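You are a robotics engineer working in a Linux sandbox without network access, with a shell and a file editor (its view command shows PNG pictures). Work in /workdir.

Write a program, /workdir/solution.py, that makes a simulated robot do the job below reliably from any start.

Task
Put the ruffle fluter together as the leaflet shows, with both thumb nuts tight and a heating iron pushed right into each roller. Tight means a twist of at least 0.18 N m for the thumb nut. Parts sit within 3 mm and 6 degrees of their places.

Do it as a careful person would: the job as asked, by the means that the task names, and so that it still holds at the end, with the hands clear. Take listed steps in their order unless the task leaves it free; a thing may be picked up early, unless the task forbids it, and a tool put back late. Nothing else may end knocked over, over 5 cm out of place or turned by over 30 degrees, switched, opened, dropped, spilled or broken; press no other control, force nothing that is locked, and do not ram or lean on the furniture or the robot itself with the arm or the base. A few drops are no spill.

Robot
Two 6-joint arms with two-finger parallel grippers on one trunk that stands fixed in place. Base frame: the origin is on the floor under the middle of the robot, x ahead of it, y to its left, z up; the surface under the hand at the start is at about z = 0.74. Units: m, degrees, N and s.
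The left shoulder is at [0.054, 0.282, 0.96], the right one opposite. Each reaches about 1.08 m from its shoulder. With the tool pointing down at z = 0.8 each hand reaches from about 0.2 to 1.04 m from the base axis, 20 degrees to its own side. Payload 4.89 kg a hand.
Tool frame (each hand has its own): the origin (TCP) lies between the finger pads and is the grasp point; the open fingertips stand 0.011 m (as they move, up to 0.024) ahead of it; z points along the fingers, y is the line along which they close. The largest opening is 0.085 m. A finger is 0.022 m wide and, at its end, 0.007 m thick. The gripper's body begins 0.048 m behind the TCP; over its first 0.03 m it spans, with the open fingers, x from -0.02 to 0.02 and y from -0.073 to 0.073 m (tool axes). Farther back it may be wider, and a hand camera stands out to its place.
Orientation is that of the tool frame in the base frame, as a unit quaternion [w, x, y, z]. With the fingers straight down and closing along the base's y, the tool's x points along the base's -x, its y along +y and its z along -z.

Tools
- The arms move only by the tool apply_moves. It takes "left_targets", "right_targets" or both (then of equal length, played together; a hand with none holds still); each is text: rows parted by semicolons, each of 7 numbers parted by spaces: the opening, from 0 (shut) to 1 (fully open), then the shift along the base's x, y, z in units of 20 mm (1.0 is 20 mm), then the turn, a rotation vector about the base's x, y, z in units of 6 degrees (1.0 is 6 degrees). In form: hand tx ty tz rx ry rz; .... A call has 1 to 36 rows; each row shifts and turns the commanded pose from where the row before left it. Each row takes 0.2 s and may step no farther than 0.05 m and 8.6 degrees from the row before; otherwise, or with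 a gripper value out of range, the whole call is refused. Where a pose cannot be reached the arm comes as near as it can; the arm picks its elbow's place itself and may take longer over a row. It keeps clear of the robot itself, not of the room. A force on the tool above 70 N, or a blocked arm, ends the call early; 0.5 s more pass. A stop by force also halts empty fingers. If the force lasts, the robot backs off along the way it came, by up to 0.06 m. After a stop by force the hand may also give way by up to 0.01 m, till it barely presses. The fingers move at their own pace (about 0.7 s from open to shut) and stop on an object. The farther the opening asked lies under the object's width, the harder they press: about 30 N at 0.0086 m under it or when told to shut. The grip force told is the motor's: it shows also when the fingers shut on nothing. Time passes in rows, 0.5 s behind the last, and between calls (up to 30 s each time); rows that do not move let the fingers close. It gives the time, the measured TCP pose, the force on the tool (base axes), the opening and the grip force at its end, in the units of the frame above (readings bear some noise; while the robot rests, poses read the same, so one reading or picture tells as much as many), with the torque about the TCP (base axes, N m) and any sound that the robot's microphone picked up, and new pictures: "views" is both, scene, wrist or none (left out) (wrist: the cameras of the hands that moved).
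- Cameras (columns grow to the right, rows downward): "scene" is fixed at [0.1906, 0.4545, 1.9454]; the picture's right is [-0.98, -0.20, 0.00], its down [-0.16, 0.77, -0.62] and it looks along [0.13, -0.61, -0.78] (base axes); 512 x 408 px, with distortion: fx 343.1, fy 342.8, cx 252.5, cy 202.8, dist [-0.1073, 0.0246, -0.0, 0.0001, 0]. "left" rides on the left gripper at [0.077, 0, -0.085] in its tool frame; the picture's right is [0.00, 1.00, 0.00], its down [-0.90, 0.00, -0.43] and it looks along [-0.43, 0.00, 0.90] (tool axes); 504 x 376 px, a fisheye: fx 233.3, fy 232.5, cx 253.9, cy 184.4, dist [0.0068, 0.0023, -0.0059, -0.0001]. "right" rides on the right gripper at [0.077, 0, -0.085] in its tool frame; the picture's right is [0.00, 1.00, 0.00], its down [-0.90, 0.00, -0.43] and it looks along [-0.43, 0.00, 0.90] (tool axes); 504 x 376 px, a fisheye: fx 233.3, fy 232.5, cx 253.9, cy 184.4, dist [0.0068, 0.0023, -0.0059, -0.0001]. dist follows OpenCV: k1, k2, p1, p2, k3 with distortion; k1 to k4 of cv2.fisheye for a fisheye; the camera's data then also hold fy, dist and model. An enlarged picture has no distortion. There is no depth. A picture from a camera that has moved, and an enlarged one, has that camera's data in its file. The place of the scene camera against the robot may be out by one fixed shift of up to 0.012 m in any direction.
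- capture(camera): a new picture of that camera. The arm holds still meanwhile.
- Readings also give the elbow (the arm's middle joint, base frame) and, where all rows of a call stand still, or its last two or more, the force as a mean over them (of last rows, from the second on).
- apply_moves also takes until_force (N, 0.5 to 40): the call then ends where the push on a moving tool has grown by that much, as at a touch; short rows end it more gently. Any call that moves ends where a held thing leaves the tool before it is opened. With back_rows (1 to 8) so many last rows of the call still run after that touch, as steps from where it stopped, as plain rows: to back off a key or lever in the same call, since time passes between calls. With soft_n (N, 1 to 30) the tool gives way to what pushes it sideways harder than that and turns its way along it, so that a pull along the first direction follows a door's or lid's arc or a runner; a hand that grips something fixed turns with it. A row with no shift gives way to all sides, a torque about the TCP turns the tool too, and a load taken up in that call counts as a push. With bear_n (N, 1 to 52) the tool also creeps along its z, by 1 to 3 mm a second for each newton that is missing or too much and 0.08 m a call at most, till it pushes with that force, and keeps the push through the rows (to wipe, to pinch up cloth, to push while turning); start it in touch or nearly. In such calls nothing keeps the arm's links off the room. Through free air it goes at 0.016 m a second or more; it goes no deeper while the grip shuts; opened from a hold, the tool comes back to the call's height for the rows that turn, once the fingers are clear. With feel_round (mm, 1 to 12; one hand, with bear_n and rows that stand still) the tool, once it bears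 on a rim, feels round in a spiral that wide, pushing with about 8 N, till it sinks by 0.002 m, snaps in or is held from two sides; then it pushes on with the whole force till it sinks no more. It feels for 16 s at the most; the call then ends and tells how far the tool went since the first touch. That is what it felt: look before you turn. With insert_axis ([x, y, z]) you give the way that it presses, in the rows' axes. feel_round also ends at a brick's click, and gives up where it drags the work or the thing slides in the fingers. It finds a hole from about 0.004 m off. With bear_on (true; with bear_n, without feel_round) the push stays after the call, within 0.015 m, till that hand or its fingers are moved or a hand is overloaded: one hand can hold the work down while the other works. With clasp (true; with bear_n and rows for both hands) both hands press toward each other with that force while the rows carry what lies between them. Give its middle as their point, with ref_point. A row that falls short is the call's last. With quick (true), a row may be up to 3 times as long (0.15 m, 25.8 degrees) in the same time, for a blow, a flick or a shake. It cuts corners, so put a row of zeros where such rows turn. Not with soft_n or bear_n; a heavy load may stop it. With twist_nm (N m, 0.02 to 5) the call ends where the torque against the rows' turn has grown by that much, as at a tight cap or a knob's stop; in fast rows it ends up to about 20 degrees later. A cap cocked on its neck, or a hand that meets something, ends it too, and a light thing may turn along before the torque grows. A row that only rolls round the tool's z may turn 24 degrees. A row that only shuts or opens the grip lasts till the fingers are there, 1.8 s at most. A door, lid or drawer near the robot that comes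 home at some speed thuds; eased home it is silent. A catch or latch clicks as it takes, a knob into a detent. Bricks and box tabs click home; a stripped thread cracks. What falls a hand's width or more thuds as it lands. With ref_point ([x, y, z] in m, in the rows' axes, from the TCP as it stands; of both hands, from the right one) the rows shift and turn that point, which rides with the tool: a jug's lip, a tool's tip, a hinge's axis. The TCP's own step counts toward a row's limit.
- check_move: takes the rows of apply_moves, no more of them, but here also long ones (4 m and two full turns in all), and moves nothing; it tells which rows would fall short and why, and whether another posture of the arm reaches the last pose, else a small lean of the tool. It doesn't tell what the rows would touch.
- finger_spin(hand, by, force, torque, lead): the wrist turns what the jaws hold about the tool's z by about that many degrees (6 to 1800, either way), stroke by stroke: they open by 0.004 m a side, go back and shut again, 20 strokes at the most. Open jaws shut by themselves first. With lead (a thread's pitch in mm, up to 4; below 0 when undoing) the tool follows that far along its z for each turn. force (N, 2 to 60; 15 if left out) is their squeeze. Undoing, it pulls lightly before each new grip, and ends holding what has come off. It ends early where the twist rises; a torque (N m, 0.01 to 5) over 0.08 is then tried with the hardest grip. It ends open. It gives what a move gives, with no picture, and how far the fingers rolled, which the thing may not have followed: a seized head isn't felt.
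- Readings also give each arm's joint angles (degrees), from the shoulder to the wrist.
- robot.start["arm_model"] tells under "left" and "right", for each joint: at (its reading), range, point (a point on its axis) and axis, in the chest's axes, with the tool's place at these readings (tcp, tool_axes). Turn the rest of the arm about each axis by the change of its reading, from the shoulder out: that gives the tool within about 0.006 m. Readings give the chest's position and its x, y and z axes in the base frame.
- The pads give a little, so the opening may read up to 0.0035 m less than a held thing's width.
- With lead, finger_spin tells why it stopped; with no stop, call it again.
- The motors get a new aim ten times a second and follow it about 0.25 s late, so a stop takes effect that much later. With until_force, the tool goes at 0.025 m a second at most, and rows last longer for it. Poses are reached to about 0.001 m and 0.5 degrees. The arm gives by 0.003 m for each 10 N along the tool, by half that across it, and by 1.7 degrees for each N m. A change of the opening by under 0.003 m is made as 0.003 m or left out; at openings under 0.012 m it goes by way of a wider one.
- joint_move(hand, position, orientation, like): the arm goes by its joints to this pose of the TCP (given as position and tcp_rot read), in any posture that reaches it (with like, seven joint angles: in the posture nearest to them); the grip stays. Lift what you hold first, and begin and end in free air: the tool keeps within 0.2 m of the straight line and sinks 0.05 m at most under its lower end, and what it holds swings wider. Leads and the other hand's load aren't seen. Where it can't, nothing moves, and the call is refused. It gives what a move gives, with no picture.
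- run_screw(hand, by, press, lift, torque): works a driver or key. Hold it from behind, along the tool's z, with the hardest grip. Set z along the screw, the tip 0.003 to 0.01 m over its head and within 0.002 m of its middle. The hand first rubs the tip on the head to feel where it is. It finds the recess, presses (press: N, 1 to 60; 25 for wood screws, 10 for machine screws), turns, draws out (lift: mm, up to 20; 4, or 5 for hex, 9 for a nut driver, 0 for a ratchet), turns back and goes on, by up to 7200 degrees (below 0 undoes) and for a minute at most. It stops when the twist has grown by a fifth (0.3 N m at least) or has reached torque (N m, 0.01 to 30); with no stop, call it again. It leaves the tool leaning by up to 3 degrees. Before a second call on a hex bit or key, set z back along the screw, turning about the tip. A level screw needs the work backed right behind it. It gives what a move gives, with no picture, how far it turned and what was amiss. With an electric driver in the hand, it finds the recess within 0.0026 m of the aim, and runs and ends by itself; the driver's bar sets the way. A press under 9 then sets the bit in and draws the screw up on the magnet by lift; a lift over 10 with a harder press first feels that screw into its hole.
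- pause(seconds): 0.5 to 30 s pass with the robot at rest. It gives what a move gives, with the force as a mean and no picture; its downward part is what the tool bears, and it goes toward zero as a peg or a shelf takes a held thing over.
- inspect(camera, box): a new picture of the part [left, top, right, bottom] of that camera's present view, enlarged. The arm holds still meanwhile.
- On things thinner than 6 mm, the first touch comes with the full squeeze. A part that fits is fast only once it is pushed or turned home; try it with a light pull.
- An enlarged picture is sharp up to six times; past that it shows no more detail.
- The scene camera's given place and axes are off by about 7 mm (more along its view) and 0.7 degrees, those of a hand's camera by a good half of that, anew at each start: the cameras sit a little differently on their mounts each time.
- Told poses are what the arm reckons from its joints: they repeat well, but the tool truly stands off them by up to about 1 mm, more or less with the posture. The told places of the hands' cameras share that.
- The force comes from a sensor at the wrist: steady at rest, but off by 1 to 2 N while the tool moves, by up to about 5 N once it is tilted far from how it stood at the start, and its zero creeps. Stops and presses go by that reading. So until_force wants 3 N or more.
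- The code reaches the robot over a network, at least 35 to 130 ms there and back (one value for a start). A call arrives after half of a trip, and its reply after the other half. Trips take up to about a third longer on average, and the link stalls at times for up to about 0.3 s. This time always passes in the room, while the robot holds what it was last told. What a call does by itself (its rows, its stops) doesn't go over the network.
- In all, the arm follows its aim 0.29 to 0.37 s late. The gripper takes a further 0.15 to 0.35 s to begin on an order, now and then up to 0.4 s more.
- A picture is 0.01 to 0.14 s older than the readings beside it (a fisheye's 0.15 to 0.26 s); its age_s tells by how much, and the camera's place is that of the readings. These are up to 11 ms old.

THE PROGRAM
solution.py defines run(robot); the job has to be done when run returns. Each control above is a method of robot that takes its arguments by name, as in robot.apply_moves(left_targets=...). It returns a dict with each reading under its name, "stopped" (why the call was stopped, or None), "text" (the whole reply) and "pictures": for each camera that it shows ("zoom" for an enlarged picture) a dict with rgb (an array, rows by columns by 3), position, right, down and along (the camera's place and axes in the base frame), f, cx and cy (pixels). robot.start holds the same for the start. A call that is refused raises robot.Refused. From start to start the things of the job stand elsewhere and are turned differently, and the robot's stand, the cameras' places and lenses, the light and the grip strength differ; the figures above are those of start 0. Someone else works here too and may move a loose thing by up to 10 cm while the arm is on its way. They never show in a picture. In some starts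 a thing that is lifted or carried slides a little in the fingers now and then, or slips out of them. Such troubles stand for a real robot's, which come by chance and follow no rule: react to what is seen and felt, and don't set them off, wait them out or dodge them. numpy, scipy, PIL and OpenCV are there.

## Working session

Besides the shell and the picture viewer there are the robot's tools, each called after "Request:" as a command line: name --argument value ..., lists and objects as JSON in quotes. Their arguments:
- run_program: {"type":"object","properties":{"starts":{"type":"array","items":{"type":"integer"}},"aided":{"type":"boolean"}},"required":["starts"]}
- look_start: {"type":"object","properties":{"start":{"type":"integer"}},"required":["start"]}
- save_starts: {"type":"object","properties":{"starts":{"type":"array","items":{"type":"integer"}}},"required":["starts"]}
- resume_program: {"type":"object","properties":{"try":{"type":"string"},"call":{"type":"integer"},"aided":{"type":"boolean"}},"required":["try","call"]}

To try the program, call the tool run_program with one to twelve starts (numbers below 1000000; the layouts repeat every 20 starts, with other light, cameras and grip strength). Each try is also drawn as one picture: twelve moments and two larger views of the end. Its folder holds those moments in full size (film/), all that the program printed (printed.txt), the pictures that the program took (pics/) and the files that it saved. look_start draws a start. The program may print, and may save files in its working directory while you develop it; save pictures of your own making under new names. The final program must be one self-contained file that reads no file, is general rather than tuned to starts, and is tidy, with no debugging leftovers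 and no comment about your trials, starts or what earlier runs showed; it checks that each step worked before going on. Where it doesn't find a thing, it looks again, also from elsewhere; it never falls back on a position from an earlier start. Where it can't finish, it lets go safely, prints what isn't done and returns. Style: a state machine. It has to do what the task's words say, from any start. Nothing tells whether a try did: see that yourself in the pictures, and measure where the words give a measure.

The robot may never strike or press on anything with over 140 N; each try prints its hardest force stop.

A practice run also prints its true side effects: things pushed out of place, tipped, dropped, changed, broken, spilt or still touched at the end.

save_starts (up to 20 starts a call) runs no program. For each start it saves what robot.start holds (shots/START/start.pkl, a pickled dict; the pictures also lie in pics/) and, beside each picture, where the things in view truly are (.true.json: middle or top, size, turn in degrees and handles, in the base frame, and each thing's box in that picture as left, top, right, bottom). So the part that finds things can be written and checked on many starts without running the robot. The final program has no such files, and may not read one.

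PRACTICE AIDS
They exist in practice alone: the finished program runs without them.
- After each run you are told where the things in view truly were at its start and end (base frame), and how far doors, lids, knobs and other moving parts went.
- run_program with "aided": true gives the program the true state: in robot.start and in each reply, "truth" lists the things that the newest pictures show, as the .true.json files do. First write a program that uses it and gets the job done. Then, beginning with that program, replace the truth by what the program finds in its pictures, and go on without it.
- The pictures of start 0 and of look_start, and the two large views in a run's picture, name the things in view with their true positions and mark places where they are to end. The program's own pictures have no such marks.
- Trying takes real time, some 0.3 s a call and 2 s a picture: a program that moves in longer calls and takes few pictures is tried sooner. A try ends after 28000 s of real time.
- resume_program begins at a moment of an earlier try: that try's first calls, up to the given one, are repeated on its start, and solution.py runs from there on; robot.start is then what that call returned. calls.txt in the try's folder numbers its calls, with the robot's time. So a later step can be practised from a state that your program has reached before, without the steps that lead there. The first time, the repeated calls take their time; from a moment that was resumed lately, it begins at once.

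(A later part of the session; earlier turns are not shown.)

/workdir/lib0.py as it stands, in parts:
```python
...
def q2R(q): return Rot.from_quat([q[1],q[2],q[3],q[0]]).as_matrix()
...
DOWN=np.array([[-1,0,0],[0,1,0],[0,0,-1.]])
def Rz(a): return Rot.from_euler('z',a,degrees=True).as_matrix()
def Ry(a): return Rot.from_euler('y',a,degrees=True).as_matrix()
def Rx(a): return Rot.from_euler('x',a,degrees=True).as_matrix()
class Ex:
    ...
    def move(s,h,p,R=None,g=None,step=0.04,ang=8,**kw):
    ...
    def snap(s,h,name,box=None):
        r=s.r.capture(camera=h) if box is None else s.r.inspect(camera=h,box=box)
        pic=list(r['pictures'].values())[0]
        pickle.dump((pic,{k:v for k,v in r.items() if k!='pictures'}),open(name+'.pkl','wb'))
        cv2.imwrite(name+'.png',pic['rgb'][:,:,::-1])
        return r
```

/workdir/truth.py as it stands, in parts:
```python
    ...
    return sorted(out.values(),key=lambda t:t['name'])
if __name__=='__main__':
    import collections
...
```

Request:
run_program --starts '[0]' --aided true

```text
start 0: the program ran to its end; ended at 3 s after 5 calls; force stops 0; side effects: none; picture: runs/003_start0/film.png
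truly, at the start (base frame, m): half bearing middle [0.43, 0.173, 0.748], turned 23.0 degrees; half bearing middle [0.412, 0.109, 0.748], turned -59.0 degrees; double bearing middle [0.665, 0.275, 0.755], turned -117.0 degrees; rubber buffer middle [0.517, -0.163, 0.747], turned -135.0 degrees; half bearing middle [0.796, 0.023, 0.748], turned 28.0 degrees; half bearing middle [0.491, 0.123, 0.748], turned -82.0 degrees; double bearing middle [0.58, 0.199, 0.755], turned 52.0 degrees; rubber buffer middle [0.571, 0.104, 0.747], turned 99.0 degrees; crank roller middle [0.464, -0.265, 0.755], turned 154.0 degrees; plain roller middle [0.686, -0.317, 0.784], turned -95.0 degrees; heating iron middle [0.74, -0.307, 0.774], turned -95.0 degrees; heating iron middle [0.785, -0.311, 0.774], turned -95.0 degrees; fluter yoke middle [0.67, 0.086, 0.753], turned -121.0 degrees; feed block middle [0.469, 0.003, 0.767], turned 94.0 degrees; thumb nut middle [0.732, -0.039, 0.748], turned -93.0 degrees; thumb nut middle [0.591, -0.176, 0.748], turned 46.0 degrees
truly, at the end (base frame, m): half bearing middle [0.43, 0.173, 0.748], turned 23.0 degrees; half bearing middle [0.412, 0.109, 0.748], turned -59.0 degrees; double bearing middle [0.665, 0.275, 0.755], turned -117.0 degrees; rubber buffer middle [0.517, -0.163, 0.747], turned -135.0 degrees; half bearing middle [0.796, 0.023, 0.748], turned 28.0 degrees; half bearing middle [0.491, 0.123, 0.748], turned -82.0 degrees; double bearing middle [0.58, 0.199, 0.755], turned 52.0 degrees; rubber buffer middle [0.571, 0.104, 0.747], turned 99.0 degrees; crank roller middle [0.464, -0.265, 0.755], turned 154.0 degrees; plain roller middle [0.686, -0.317, 0.784], turned -95.0 degrees; heating iron middle [0.74, -0.307, 0.774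], turned -95.0 degrees; heating iron middle [0.785, -0.311, 0.774], turned -95.0 degrees; fluter yoke middle [0.67, 0.086, 0.753], turned -121.0 degrees; feed block middle [0.469, 0.003, 0.767], turned 94.0 degrees; thumb nut middle [0.732, -0.039, 0.748], turned -93.0 degrees; thumb nut middle [0.591, -0.176, 0.748], turned 46.0 degrees
right -> [ 0.72 -0.15  1.02] [0.72, -0.1501, 1.0195] None [13.4, 21.4, 0.0, 92.4, 138.2, 95.9, 12.4]
clock: 1.9
left_position: [0.5711, 0.2642, 1.0536]
left_tcp_rot: [0.0, -0.001, 1.0, 0.0]
left_force: [0.0, 0.2, 0.4]
left_ft_torque: [-0.01, 0.0, 0.01]
left_grip_width: 0.0852
left_grasp_force: 0.0
left_joint angles: [2.4, 4.8, 0.0, 98.2, 102.9, 90.0, 2.5]
left_elbow: [0.0951, 0.4122, 1.3841]
right_position: [0.72, -0.1501, 1.0195]
right_tcp_rot: [0.217, 0.002, 0.976, -0.002]
right_force: [-0.3, 0.0, 0.1]
right_ft_torque: [-0.01, -0.05, 0.03]
right_grip_width: 0.0852
right_grasp_force: 0.0
right_joint angles: [13.4, 21.4, 0.0, 92.4, 138.2, 95.9, 12.4]
right_elbow: [0.2101, -0.3768, 1.356]
right joints allow a turn about the tool's z of: [160.0, -180.0]
chest position: [0.0001, 0.0003, 0.96]
chest axes: [[1.0, 0.0001, 0.0], [-0.0001, 1.0, 0.0], [0.0, 0.0, 1.0]]
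taken dict_keys(['stopped', 'text', 'taken', 'truth', 'pictures'])
right -> [ 0.62 -0.15  1.  ] [0.6194, -0.1504, 0.9996] None [14.9, 13.2, 0.0, 101.8, 129.5, 94.0, 14.5]
1.30 times; it has an f, cx and cy of its own {'position': array([ 0.5239, -0.1496,  1.0613]), 'right': array([ 0.0013,  1.    , -0.0015]), 'down': array([ 7.604e-01, -1.000e-04,  6.495e-01]), 'along': array([ 0.6495, -0.0021, -0.7604]), 'f': 303.1, 'cx': 260.9, 'cy': 240.4, 'age_s': 0.236, 'rgb': (504, 504, 3)}
```

```bash
cd /workdir && ls -R runs/003_start0; cat runs/003_start0/calls.txt
```

```text
runs/003_start0:
a.pkl
a.png
b.pkl
b.png
b_z.pkl
b_z.png
calls.txt
film
film.png
pics
printed.txt
solution.py

runs/003_start0/film:
00_0s.png
01_0s.png
02_0s.png
03_0s.png
04_0s.png
05_0s.png
06_3s.png
07_3s.png
08_3s.png
09_3s.png
10_3s.png
11_3s.png

runs/003_start0/pics:
000_left.json
000_left.png
000_right.json
000_right.png
000_scene.json
000_scene.png
002_right.json
002_right.png
004_right.json
004_right.png
005_zoom.json
005_zoom.png
1 1.9 s apply_moves
2 2.0 s capture
3 3.3 s apply_moves
4 3.4 s capture
5 3.4 s inspect
```

View /workdir/runs/003_start0/film.png

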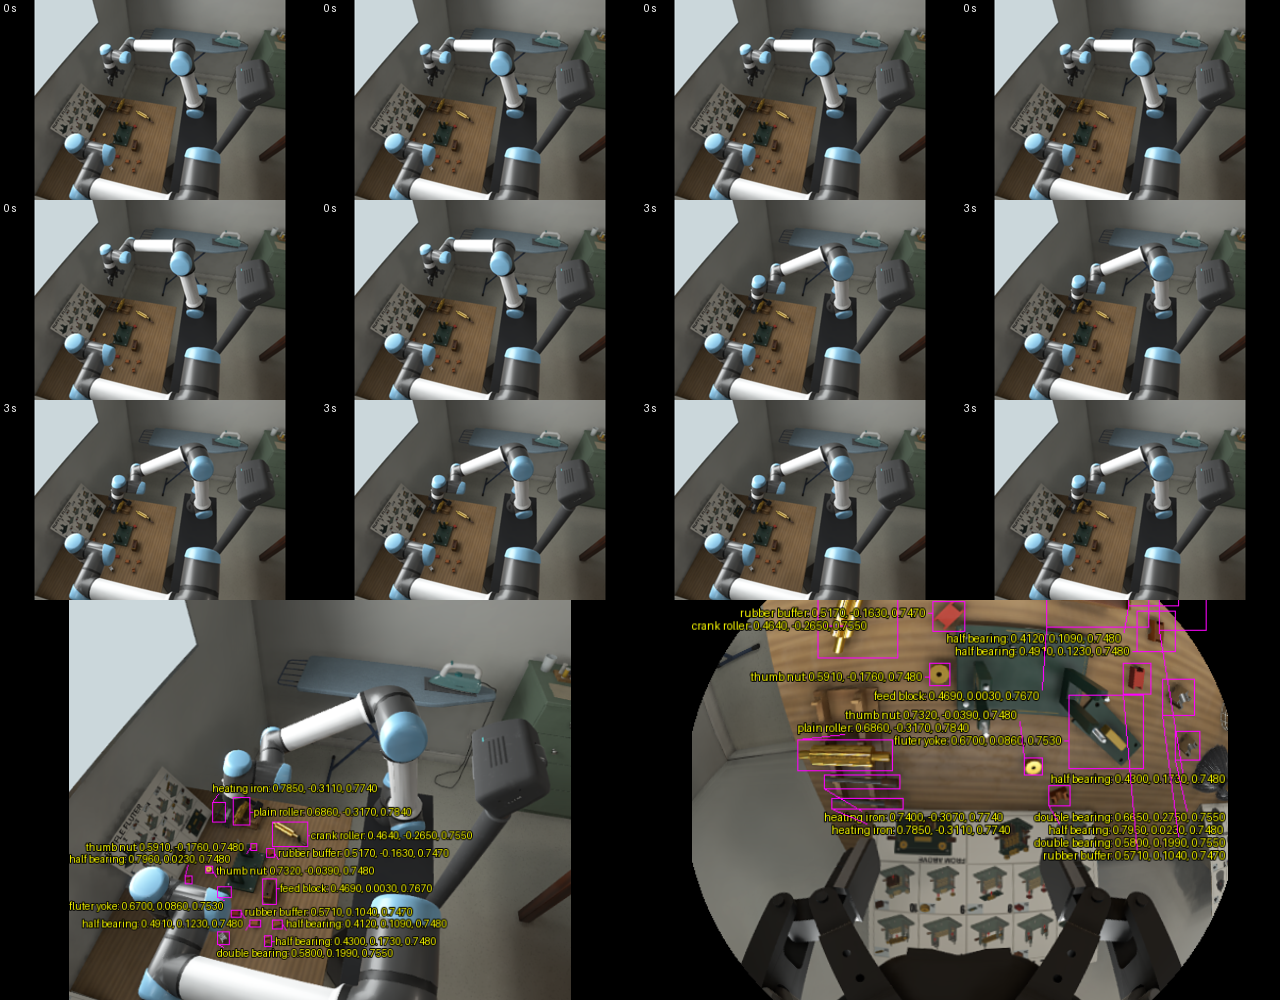

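```bash
cd /workdir && cat lib0.py > solution.py; cat >> solution.py <<'E'
def run(robot):
    e=Ex(robot)
    r=e.move('right',[0.80,-0.13,1.05],Ry(-45)@DOWN)
    r=e.snap('right','a')
    for i,box in enumerate([[120,20,380,280],[140,40,260,160],[240,40,360,160],[140,140,260,260],[240,140,360,260]]):
        e.snap('right','z%d'%i,box)
E
```

```text
(no output)
```

Request:
run_program --starts '[0]' --aided true

```text
start 0: the program ran to its end; ended at 3 s after 7 calls; force stops 0; side effects: none; picture: runs/004_start0/film.png
truly, at the start (base frame, m): half bearing middle [0.43, 0.173, 0.748], turned 23.0 degrees; half bearing middle [0.412, 0.109, 0.748], turned -59.0 degrees; double bearing middle [0.665, 0.275, 0.755], turned -117.0 degrees; rubber buffer middle [0.517, -0.163, 0.747], turned -135.0 degrees; half bearing middle [0.796, 0.023, 0.748], turned 28.0 degrees; half bearing middle [0.491, 0.123, 0.748], turned -82.0 degrees; double bearing middle [0.58, 0.199, 0.755], turned 52.0 degrees; rubber buffer middle [0.571, 0.104, 0.747], turned 99.0 degrees; crank roller middle [0.464, -0.265, 0.755], turned 154.0 degrees; plain roller middle [0.686, -0.317, 0.784], turned -95.0 degrees; heating iron middle [0.74, -0.307, 0.774], turned -95.0 degrees; heating iron middle [0.785, -0.311, 0.774], turned -95.0 degrees; fluter yoke middle [0.67, 0.086, 0.753], turned -121.0 degrees; feed block middle [0.469, 0.003, 0.767], turned 94.0 degrees; thumb nut middle [0.732, -0.039, 0.748], turned -93.0 degrees; thumb nut middle [0.591, -0.176, 0.748], turned 46.0 degrees
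truly, at the end (base frame, m): half bearing middle [0.43, 0.173, 0.748], turned 23.0 degrees; half bearing middle [0.412, 0.109, 0.748], turned -59.0 degrees; double bearing middle [0.665, 0.275, 0.755], turned -117.0 degrees; rubber buffer middle [0.517, -0.163, 0.747], turned -135.0 degrees; half bearing middle [0.796, 0.023, 0.748], turned 28.0 degrees; half bearing middle [0.491, 0.123, 0.748], turned -82.0 degrees; double bearing middle [0.58, 0.199, 0.755], turned 52.0 degrees; rubber buffer middle [0.571, 0.104, 0.747], turned 99.0 degrees; crank roller middle [0.464, -0.265, 0.755], turned 154.0 degrees; plain roller middle [0.686, -0.317, 0.784], turned -95.0 degrees; heating iron middle [0.74, -0.307, 0.774], turned -95.0 degrees; heating iron middle [0.785, -0.311, 0.774], turned -95.0 degrees; fluter yoke middle [0.67, 0.086, 0.753], turned -121.0 degrees; feed block middle [0.469, 0.003, 0.767], turned 94.0 degrees; thumb nut middle [0.732, -0.039, 0.748], turned -93.0 degrees; thumb nut middle [0.591, -0.176, 0.748], turned 46.0 degrees
right -> [ 0.8  -0.13  1.05] [0.8001, -0.1301, 1.0499] None [14.9, 28.8, 0.0, 88.5, 161.0, 100.6, 10.9]
```

View /workdir/runs/004_start0/a.png

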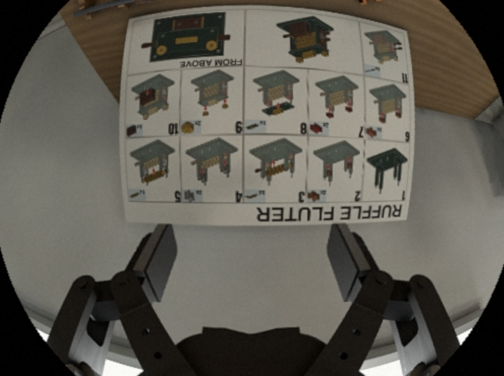

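```bash
cd /workdir && cat lib0.py > solution.py; cat >> solution.py <<'E'
def run(robot):
    e=Ex(robot)
    r=e.move('right',[0.80,-0.13,1.05],Ry(-45)@DOWN)
    B={1:(358,134,420,204),2:(300,134,368,206),3:(238,136,310,208),4:(176,134,248,206),5:(118,132,188,204),
       6:(358,72,420,142),7:(302,70,370,140),8:(240,68,312,140),9:(176,68,248,140),10:(118,70,186,140),11:(352,16,416,84),12:(270,6,344,76),13:(128,0,246,74)}
    for i,box in B.items():
        e.snap('right','p%d'%i,list(box))
E
```

```text
(no output)
```

Request:
run_program --starts '[0]' --aided true

```text
start 0: the program ran to its end; ended at 3 s after 14 calls; force stops 0; side effects: none; picture: runs/005_start0/film.png
truly, at the start (base frame, m): half bearing middle [0.43, 0.173, 0.748], turned 23.0 degrees; half bearing middle [0.412, 0.109, 0.748], turned -59.0 degrees; double bearing middle [0.665, 0.275, 0.755], turned -117.0 degrees; rubber buffer middle [0.517, -0.163, 0.747], turned -135.0 degrees; half bearing middle [0.796, 0.023, 0.748], turned 28.0 degrees; half bearing middle [0.491, 0.123, 0.748], turned -82.0 degrees; double bearing middle [0.58, 0.199, 0.755], turned 52.0 degrees; rubber buffer middle [0.571, 0.104, 0.747], turned 99.0 degrees; crank roller middle [0.464, -0.265, 0.755], turned 154.0 degrees; plain roller middle [0.686, -0.317, 0.784], turned -95.0 degrees; heating iron middle [0.74, -0.307, 0.774], turned -95.0 degrees; heating iron middle [0.785, -0.311, 0.774], turned -95.0 degrees; fluter yoke middle [0.67, 0.086, 0.753], turned -121.0 degrees; feed block middle [0.469, 0.003, 0.767], turned 94.0 degrees; thumb nut middle [0.732, -0.039, 0.748], turned -93.0 degrees; thumb nut middle [0.591, -0.176, 0.748], turned 46.0 degrees
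truly, at the end (base frame, m): half bearing middle [0.43, 0.173, 0.748], turned 23.0 degrees; half bearing middle [0.412, 0.109, 0.748], turned -59.0 degrees; double bearing middle [0.665, 0.275, 0.755], turned -117.0 degrees; rubber buffer middle [0.517, -0.163, 0.747], turned -135.0 degrees; half bearing middle [0.796, 0.023, 0.748], turned 28.0 degrees; half bearing middle [0.491, 0.123, 0.748], turned -82.0 degrees; double bearing middle [0.58, 0.199, 0.755], turned 52.0 degrees; rubber buffer middle [0.571, 0.104, 0.747], turned 99.0 degrees; crank roller middle [0.464, -0.265, 0.755], turned 154.0 degrees; plain roller middle [0.686, -0.317, 0.784], turned -95.0 degrees; heating iron middle [0.74, -0.307, 0.774], turned -95.0 degrees; heating iron middle [0.785, -0.311, 0.774], turned -95.0 degrees; fluter yoke middle [0.67, 0.086, 0.753], turned -121.0 degrees; feed block middle [0.469, 0.003, 0.767], turned 94.0 degrees; thumb nut middle [0.732, -0.039, 0.748], turned -93.0 degrees; thumb nut middle [0.591, -0.176, 0.748], turned 46.0 degrees
right -> [ 0.8  -0.13  1.05] [0.7997, -0.1303, 1.0495] None [14.9, 28.8, 0.0, 88.7, 161.4, 100.7, 10.8]
```

```bash
cd /workdir && python3 -c "
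import cv2,numpy as np
ims=[cv2.imread(f'runs/005_start0/p{i}.png')[::-1,::-1] for i in range(1,14)]
print([i.shape for i in ims])
ims=[cv2.resize(i,(504,504)) for i in ims]
cv2.imwrite('v/leaf1.png',np.vstack([np.hstack(ims[0:3]),np.hstack(ims[3:6])]))
cv2.imwrite('v/leaf2.png',np.vstack([np.hstack(ims[6:9]),np.hstack(ims[9:12])]))
cv2.imwrite('v/leaf3.png',cv2.resize(ims[12],(1008,1008),interpolation=cv2.INTER_CUBIC))
"
```

```text
[(504, 504, 3), (504, 504, 3), (504, 504, 3), (504, 504, 3), (504, 504, 3), (504, 504, 3), (504, 504, 3), (504, 504, 3), (504, 504, 3), (504, 504, 3), (504, 504, 3), (504, 504, 3), (504, 504, 3)]
```

View /workdir/v/leaf1.png

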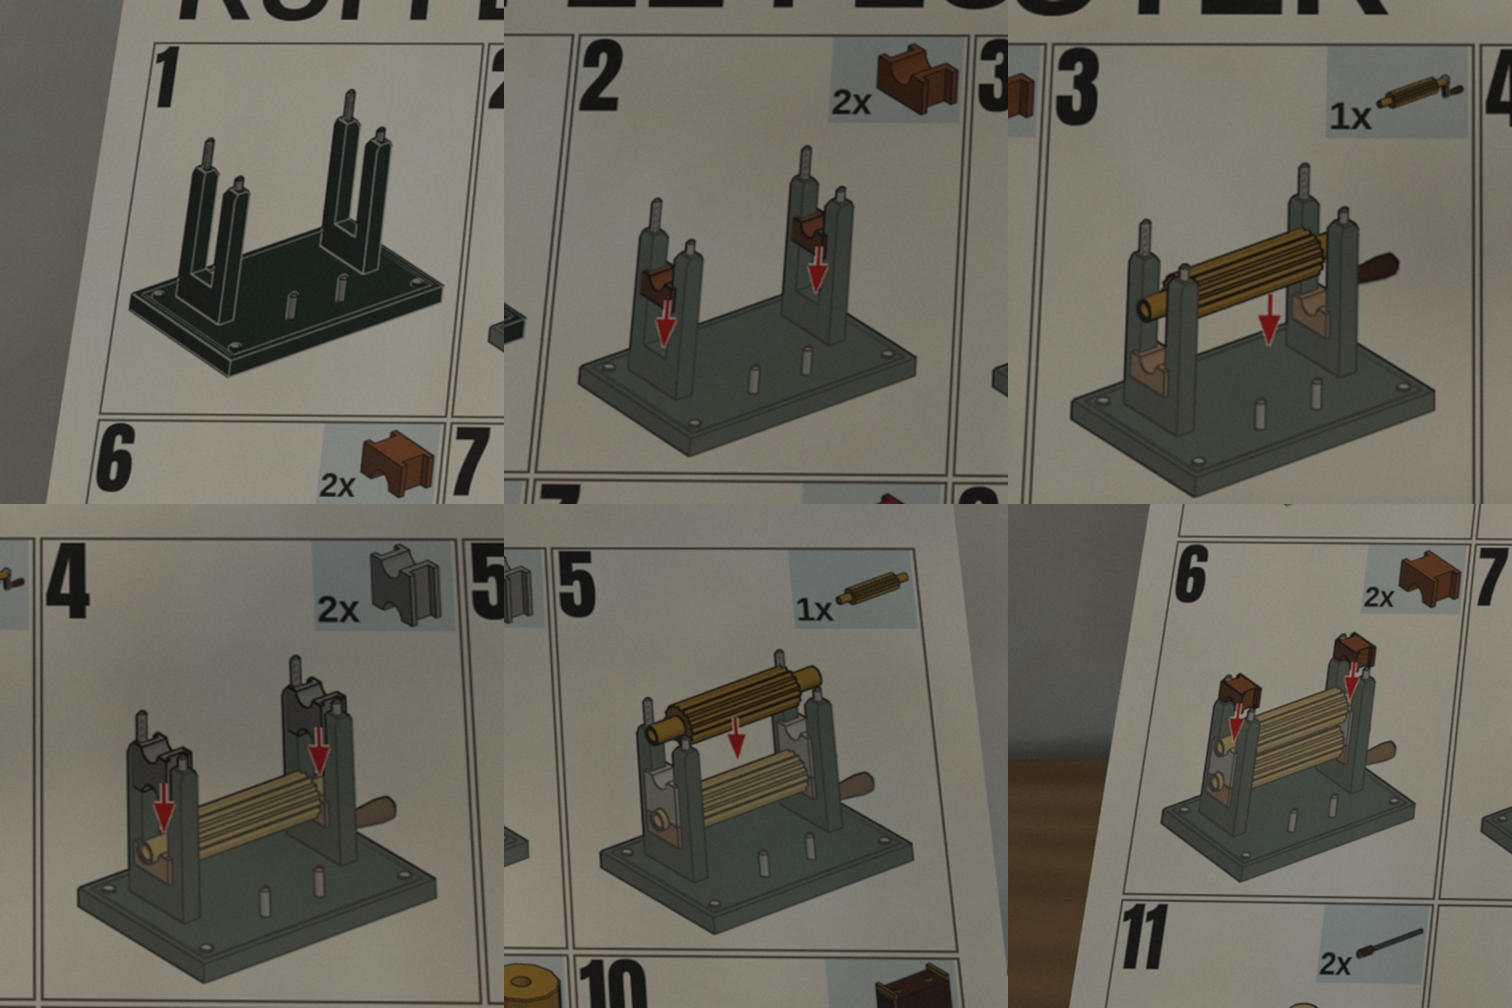

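View /workdir/v/leaf2.png

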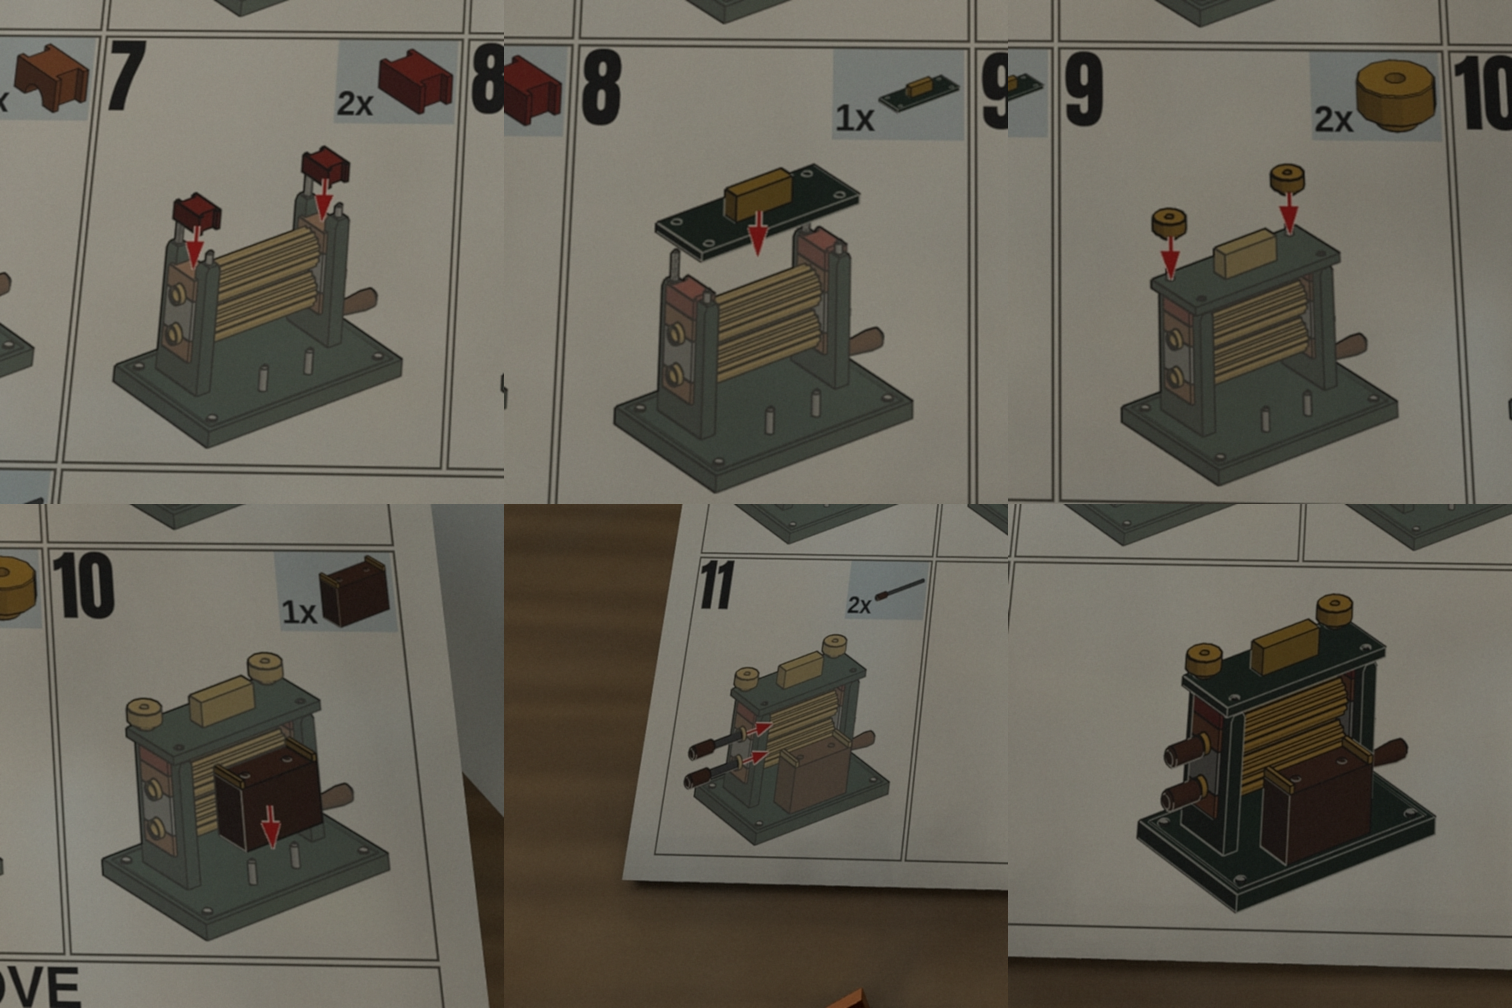

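View /workdir/v/leaf3.png

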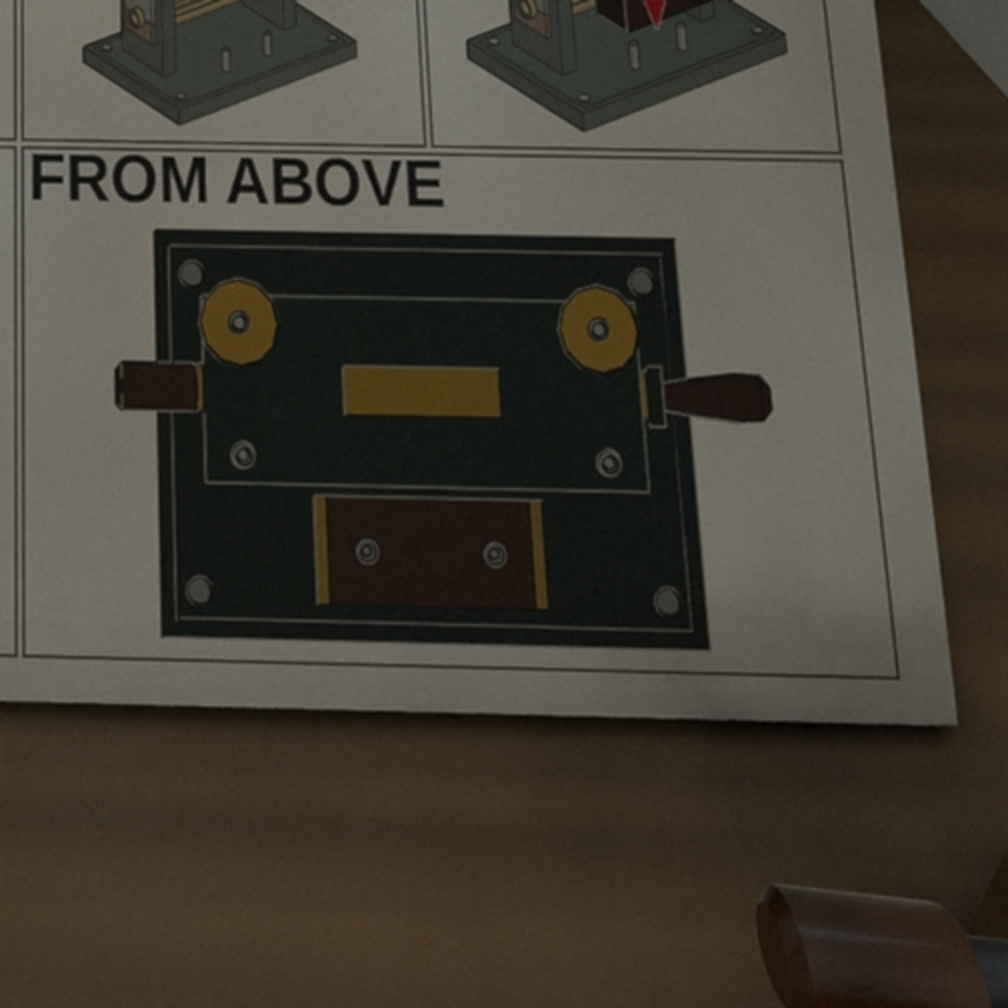

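```bash
cd /workdir && cat >> lib0.py <<'E'
CAM_P=np.array([0.077,0,-0.085])
_a=np.radians(25.5)
CAM_R=np.array([[0,1,0],[-np.cos(_a),0,-np.sin(_a)],[-np.sin(_a),0,np.cos(_a)]]).T  # cols: right, down, along in tool
def fish(pic,X):
    R=np.array([pic['right'],pic['down'],pic['along']]); x=(np.atleast_2d(X)-pic['position'])@R.T
    r=np.hypot(x[:,0],x[:,1]); th=np.arctan2(r,x[:,2]); k=pic['dist']
    td=th*(1+k[0]*th**2+k[1]*th**4+k[2]*th**6+k[3]*th**8)
    return np.c_[pic['cx']+pic['f']*td*x[:,0]/np.maximum(r,1e-9),pic['cy']+pic['fy']*td*x[:,1]/np.maximum(r,1e-9)]
def _look(s,h,X,R,dist,name,halfs,off=0):
    ray=R@CAM_R@Rx(off)@np.array([0,0,1.])
    cam=np.array(X)-ray*dist; p=cam-R@CAM_P
    if p[2]<0.9 or s.p[h][2]<0.9:
        pass
    s.move(h,p,R)
    s.zoom(h,X,name,halfs)
def _zoom(s,h,X,name,halfs):
    R=q2R(s.last[h+'_tcp_rot']); p=np.array(s.last[h+'_position'])
    C=R@CAM_R; pic=dict(s.r.start['pictures'][h]); pic.update(position=p+R@CAM_P,right=C[:,0],down=C[:,1],along=C[:,2])
    u,v=fish(pic,X)[0]; d=np.linalg.norm(pic['position']-X)
    for i,hs in enumerate(halfs):
        w=233.3*hs/d
        r=s.r.inspect(camera=h,box=[int(max(0,u-w)),int(max(0,v-w)),int(min(504,u+w)),int(min(376,v+w))])
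        z=r['pictures']['zoom']
        pickle.dump((z,{k:v for k,v in s.last.items() if k!='pictures'},h),open(f'{name}_{i}.pkl','wb'))
        cv2.imwrite(f'{name}_{i}.png',z['rgb'][:,:,::-1])
Ex.look=_look; Ex.zoom=_zoom
E
cat lib0.py > solution.py; cat >> solution.py <<'E'
def run(robot):
    e=Ex(robot)
    e.move('left',[0.45,0.5,1.1])
    B=np.array([0.60,-0.06,0.80])
    k=0
    for yaw,tilt in [(0,25.5),(0,0),(0,-30),(-45,-20),(-90,-30),(-90,0),(-135,-10),(-170,-10),(-90,20),(0,0),(45,-20),(90,-30),(90,0),(135,-10)]:
        R=Rz(yaw)@Ry(tilt)@DOWN
        e.look('right',B,R,0.27,'base%02d'%k,[0.11]); k+=1
E
```

```text
(no output)
```

Request:
run_program --starts '[0]' --aided true

```text
start 0: the program ran to its end; ended at 31 s after 29 calls; force stops 0; side effects: none; picture: runs/006_start0/film.png
truly, at the start (base frame, m): half bearing middle [0.43, 0.173, 0.748], turned 23.0 degrees; half bearing middle [0.412, 0.109, 0.748], turned -59.0 degrees; double bearing middle [0.665, 0.275, 0.755], turned -117.0 degrees; rubber buffer middle [0.517, -0.163, 0.747], turned -135.0 degrees; half bearing middle [0.796, 0.023, 0.748], turned 28.0 degrees; half bearing middle [0.491, 0.123, 0.748], turned -82.0 degrees; double bearing middle [0.58, 0.199, 0.755], turned 52.0 degrees; rubber buffer middle [0.571, 0.104, 0.747], turned 99.0 degrees; crank roller middle [0.464, -0.265, 0.755], turned 154.0 degrees; plain roller middle [0.686, -0.317, 0.784], turned -95.0 degrees; heating iron middle [0.74, -0.307, 0.774], turned -95.0 degrees; heating iron middle [0.785, -0.311, 0.774], turned -95.0 degrees; fluter yoke middle [0.67, 0.086, 0.753], turned -121.0 degrees; feed block middle [0.469, 0.003, 0.767], turned 94.0 degrees; thumb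 nut middle [0.732, -0.039, 0.748], turned -93.0 degrees; thumb nut middle [0.591, -0.176, 0.748], turned 46.0 degrees
truly, at the end (base frame, m): half bearing middle [0.43, 0.173, 0.748], turned 23.0 degrees; half bearing middle [0.412, 0.109, 0.748], turned -59.0 degrees; double bearing middle [0.665, 0.275, 0.755], turned -117.0 degrees; rubber buffer middle [0.517, -0.163, 0.747], turned -135.0 degrees; half bearing middle [0.796, 0.023, 0.748], turned 28.0 degrees; half bearing middle [0.491, 0.123, 0.748], turned -82.0 degrees; double bearing middle [0.58, 0.199, 0.755], turned 52.0 degrees; rubber buffer middle [0.571, 0.104, 0.747], turned 99.0 degrees; crank roller middle [0.464, -0.265, 0.755], turned 154.0 degrees; plain roller middle [0.686, -0.317, 0.784], turned -95.0 degrees; heating iron middle [0.74, -0.307, 0.774], turned -95.0 degrees; heating iron middle [0.785, -0.311, 0.774], turned -95.0 degrees; fluter yoke middle [0.67, 0.086, 0.753], turned -121.0 degrees; feed block middle [0.469, 0.003, 0.767], turned 94.0 degrees; thumb nut middle [0.732, -0.039, 0.748], turned -93.0 degrees; thumb nut middle [0.591, -0.176, 0.748], turned 46.0 degrees
left -> [0.45 0.5  1.1 ] [0.4497, 0.4998, 1.0997] None [-31.4, -15.9, 0.0, 109.9, 93.9, 89.8, -31.3]
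right -> [ 0.6329 -0.06    0.9601] [0.632, -0.0601, 0.9597] None [17.9, 40.7, 0.0, 58.6, 74.7, 82.4, 16.5]
right -> [ 0.5608 -0.06    0.9587] [0.5608, -0.0608, 0.9585] None [23.1, 19.7, 0.0, 94.2, 113.9, 90.0, 23.3]
right -> [ 0.4867 -0.06    0.9178] [0.4871, -0.0602, 0.9178] None [33.1, 13.4, 0.0, 124.1, 163.3, 105.8, 29.6]
right -> [0.5355 0.0045 0.9357] [0.5352, 0.0038, 0.9351] None [37.0, 25.0, 0.0, 93.5, 121.1, 109.7, 81.6]
right -> [0.6    0.0533 0.9178] [0.5995, 0.0526, 0.9174] None [38.1, 47.6, 0.0, 55.0, 83.0, 113.1, 132.3]
right -> [ 0.6    -0.0208  0.9587] [0.5995, -0.0222, 0.9588] None [24.9, 26.6, 0.0, 84.3, 111.0, 89.9, 114.9]
right -> [ 0.6468 -0.0132  0.9495] [0.646, -0.014, 0.9494] None [25.1, 38.1, 0.0, 65.3, 94.1, 93.6, 160.6]
right -> [ 0.6652 -0.0485  0.9495] [0.6562, -0.0327, 0.9494] None [22.3, 37.7, 0.0, 65.9, 93.8, 90.5, 175.2]
right -> [ 0.6    -0.0774  0.9625] [0.5918, -0.0617, 0.9631] None [14.6, 17.9, 0.0, 100.9, 126.9, 71.0, 89.7]
right -> [ 0.5608 -0.06    0.9587] [0.5517, -0.0438, 0.9593] None [23.9, 19.6, 0.0, 94.6, 114.6, 87.5, 7.1]
right -> [ 0.5355 -0.1245  0.9357] [0.5267, -0.1085, 0.9361] None [14.5, 8.4, 0.0, 120.0, 144.2, 77.9, -46.1]
right -> [ 0.6    -0.1733  0.9178] [0.5907, -0.1573, 0.9178] None [1.0, 17.6, 0.0, 108.8, 124.0, 60.4, -107.2]
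right -> [ 0.6    -0.0992  0.9587] [0.5902, -0.0824, 0.9593] None [20.0, 22.3, 0.0, 89.9, 109.7, 89.6, -86.8]
right -> [ 0.6468 -0.1068  0.9495] [0.6377, -0.0911, 0.9499] None [15.4, 28.9, 0.0, 80.7, 102.6, 83.0, -137.0]
```

```bash
cd /workdir && cat > mont.py <<'E'
import cv2,numpy as np,sys,os
def mont(files,out,cols=3,size=504,gain=1.0):
    ims=[]
    for f in files:
        im=cv2.imread(f); 
        if gain!=1: im=(255*(im/255.)**(1/gain)).astype(np.uint8)
        s=size/max(im.shape[:2]); im=cv2.resize(im,None,fx=s,fy=s,interpolation=cv2.INTER_AREA if s<1 else cv2.INTER_CUBIC)
        o=np.zeros((size,size,3),np.uint8); o[:im.shape[0],:im.shape[1]]=im[:size,:size]
        cv2.putText(o,os.path.basename(f)[:-4],(5,15),0,0.5,(0,255,0),1); ims.append(o)
    while len(ims)%cols: ims.append(np.zeros_like(ims[0]))
    cv2.imwrite(out,np.vstack([np.hstack(ims[i:i+cols]) for i in range(0,len(ims),cols)]))
if __name__=='__main__':
    mont(sys.argv[5:],sys.argv[1],int(sys.argv[2]),int(sys.argv[3]),float(sys.argv[4]))
E
python3 mont.py v/m.png 4 400 1.4 runs/006_start0/base*.png
```

```text
(no output)
```

View /workdir/v/m.png

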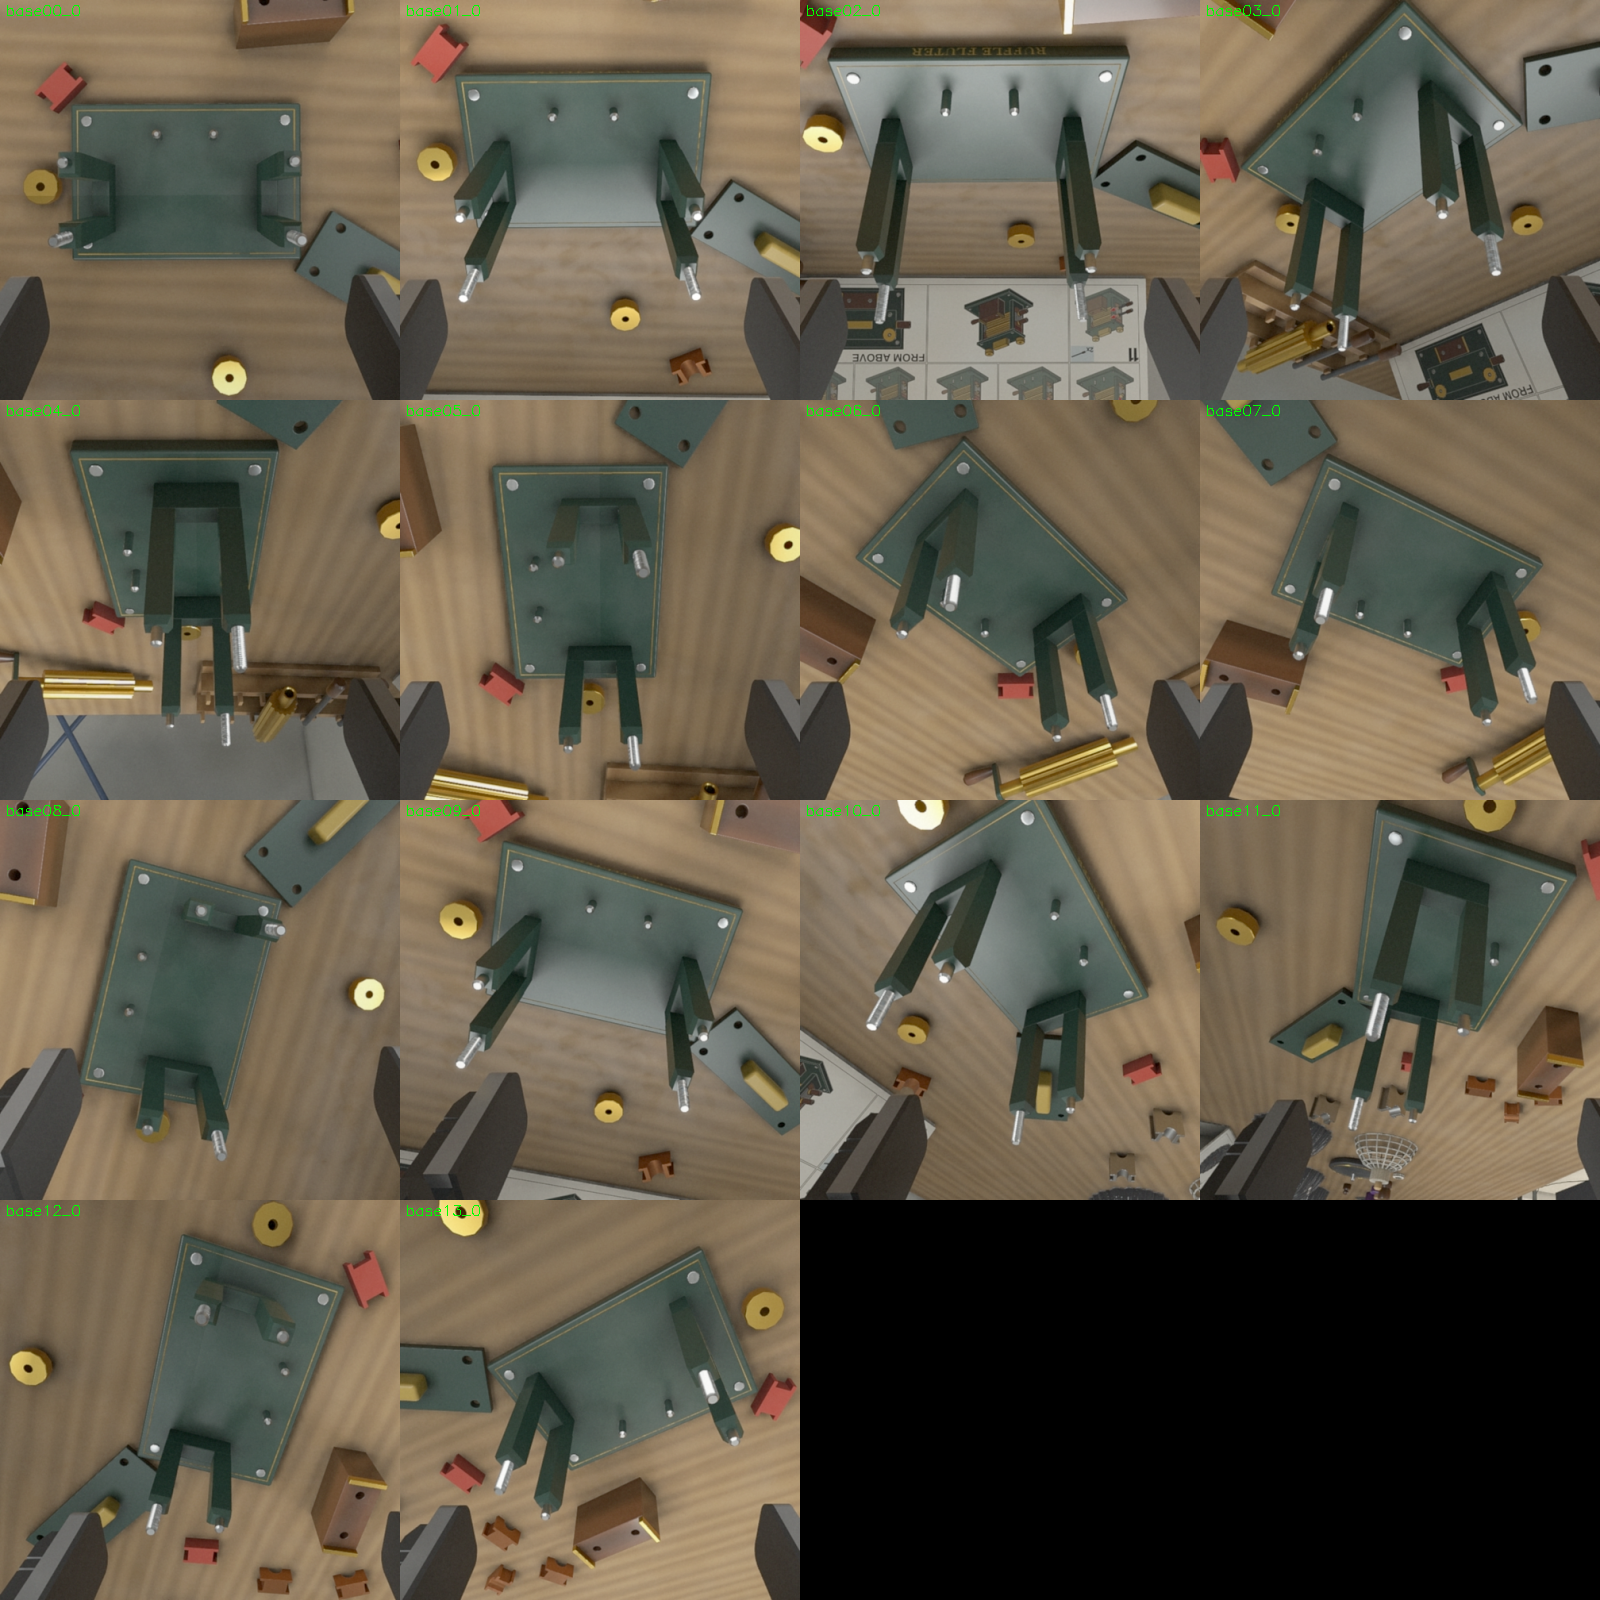

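```bash
cd /workdir && cat lib0.py > solution.py; cat >> solution.py <<'E'
def run(robot):
    e=Ex(robot)
    e.move('left',[0.45,0.55,1.1])
    L=[('halfup',[0.43,0.173,0.748],23,[0.028]),('halfdn',[0.412,0.109,0.748],-59,[0.028]),('dbl',[0.58,0.199,0.755],52,[0.03]),
       ('buf',[0.571,0.104,0.747],99,[0.028]),('feed',[0.469,0.003,0.767],94,[0.055]),('yoke',[0.67,0.086,0.753],-121,[0.085]),
       ('nut',[0.732,-0.039,0.748],0,[0.028]),('crank',[0.464,-0.265,0.755],154,[0.11]),('plain',[0.686,-0.317,0.784],-95,[0.085]),('iron',[0.762,-0.309,0.774],-95,[0.08])]
    for n,X,a,hs in L:
        X=np.array(X); a=(a+45)%90-45
        k=0
        b=a+90 if a<0 else a-90
        for yaw,tilt,d in [(a,25.5,0.2),(a,-35,0.25),(b,-35,0.25),(b,10,0.2)]:
            R=Rz(yaw)@Ry(tilt)@DOWN
            ray=R@CAM_R[:,2]; p=X-ray*d-R@CAM_P
            e.move('right',[*e.p['right'][:2],0.97]); e.move('right',[p[0],p[1],0.97],R)
            if p[2]<0.9 and np.hypot(p[0]-0.6,p[1]+0.06)<0.17: d+=0.08
            e.look('right',X,R,d,'%s%d'%(n,k),hs); k+=1
E
```

```text
(no output)
```

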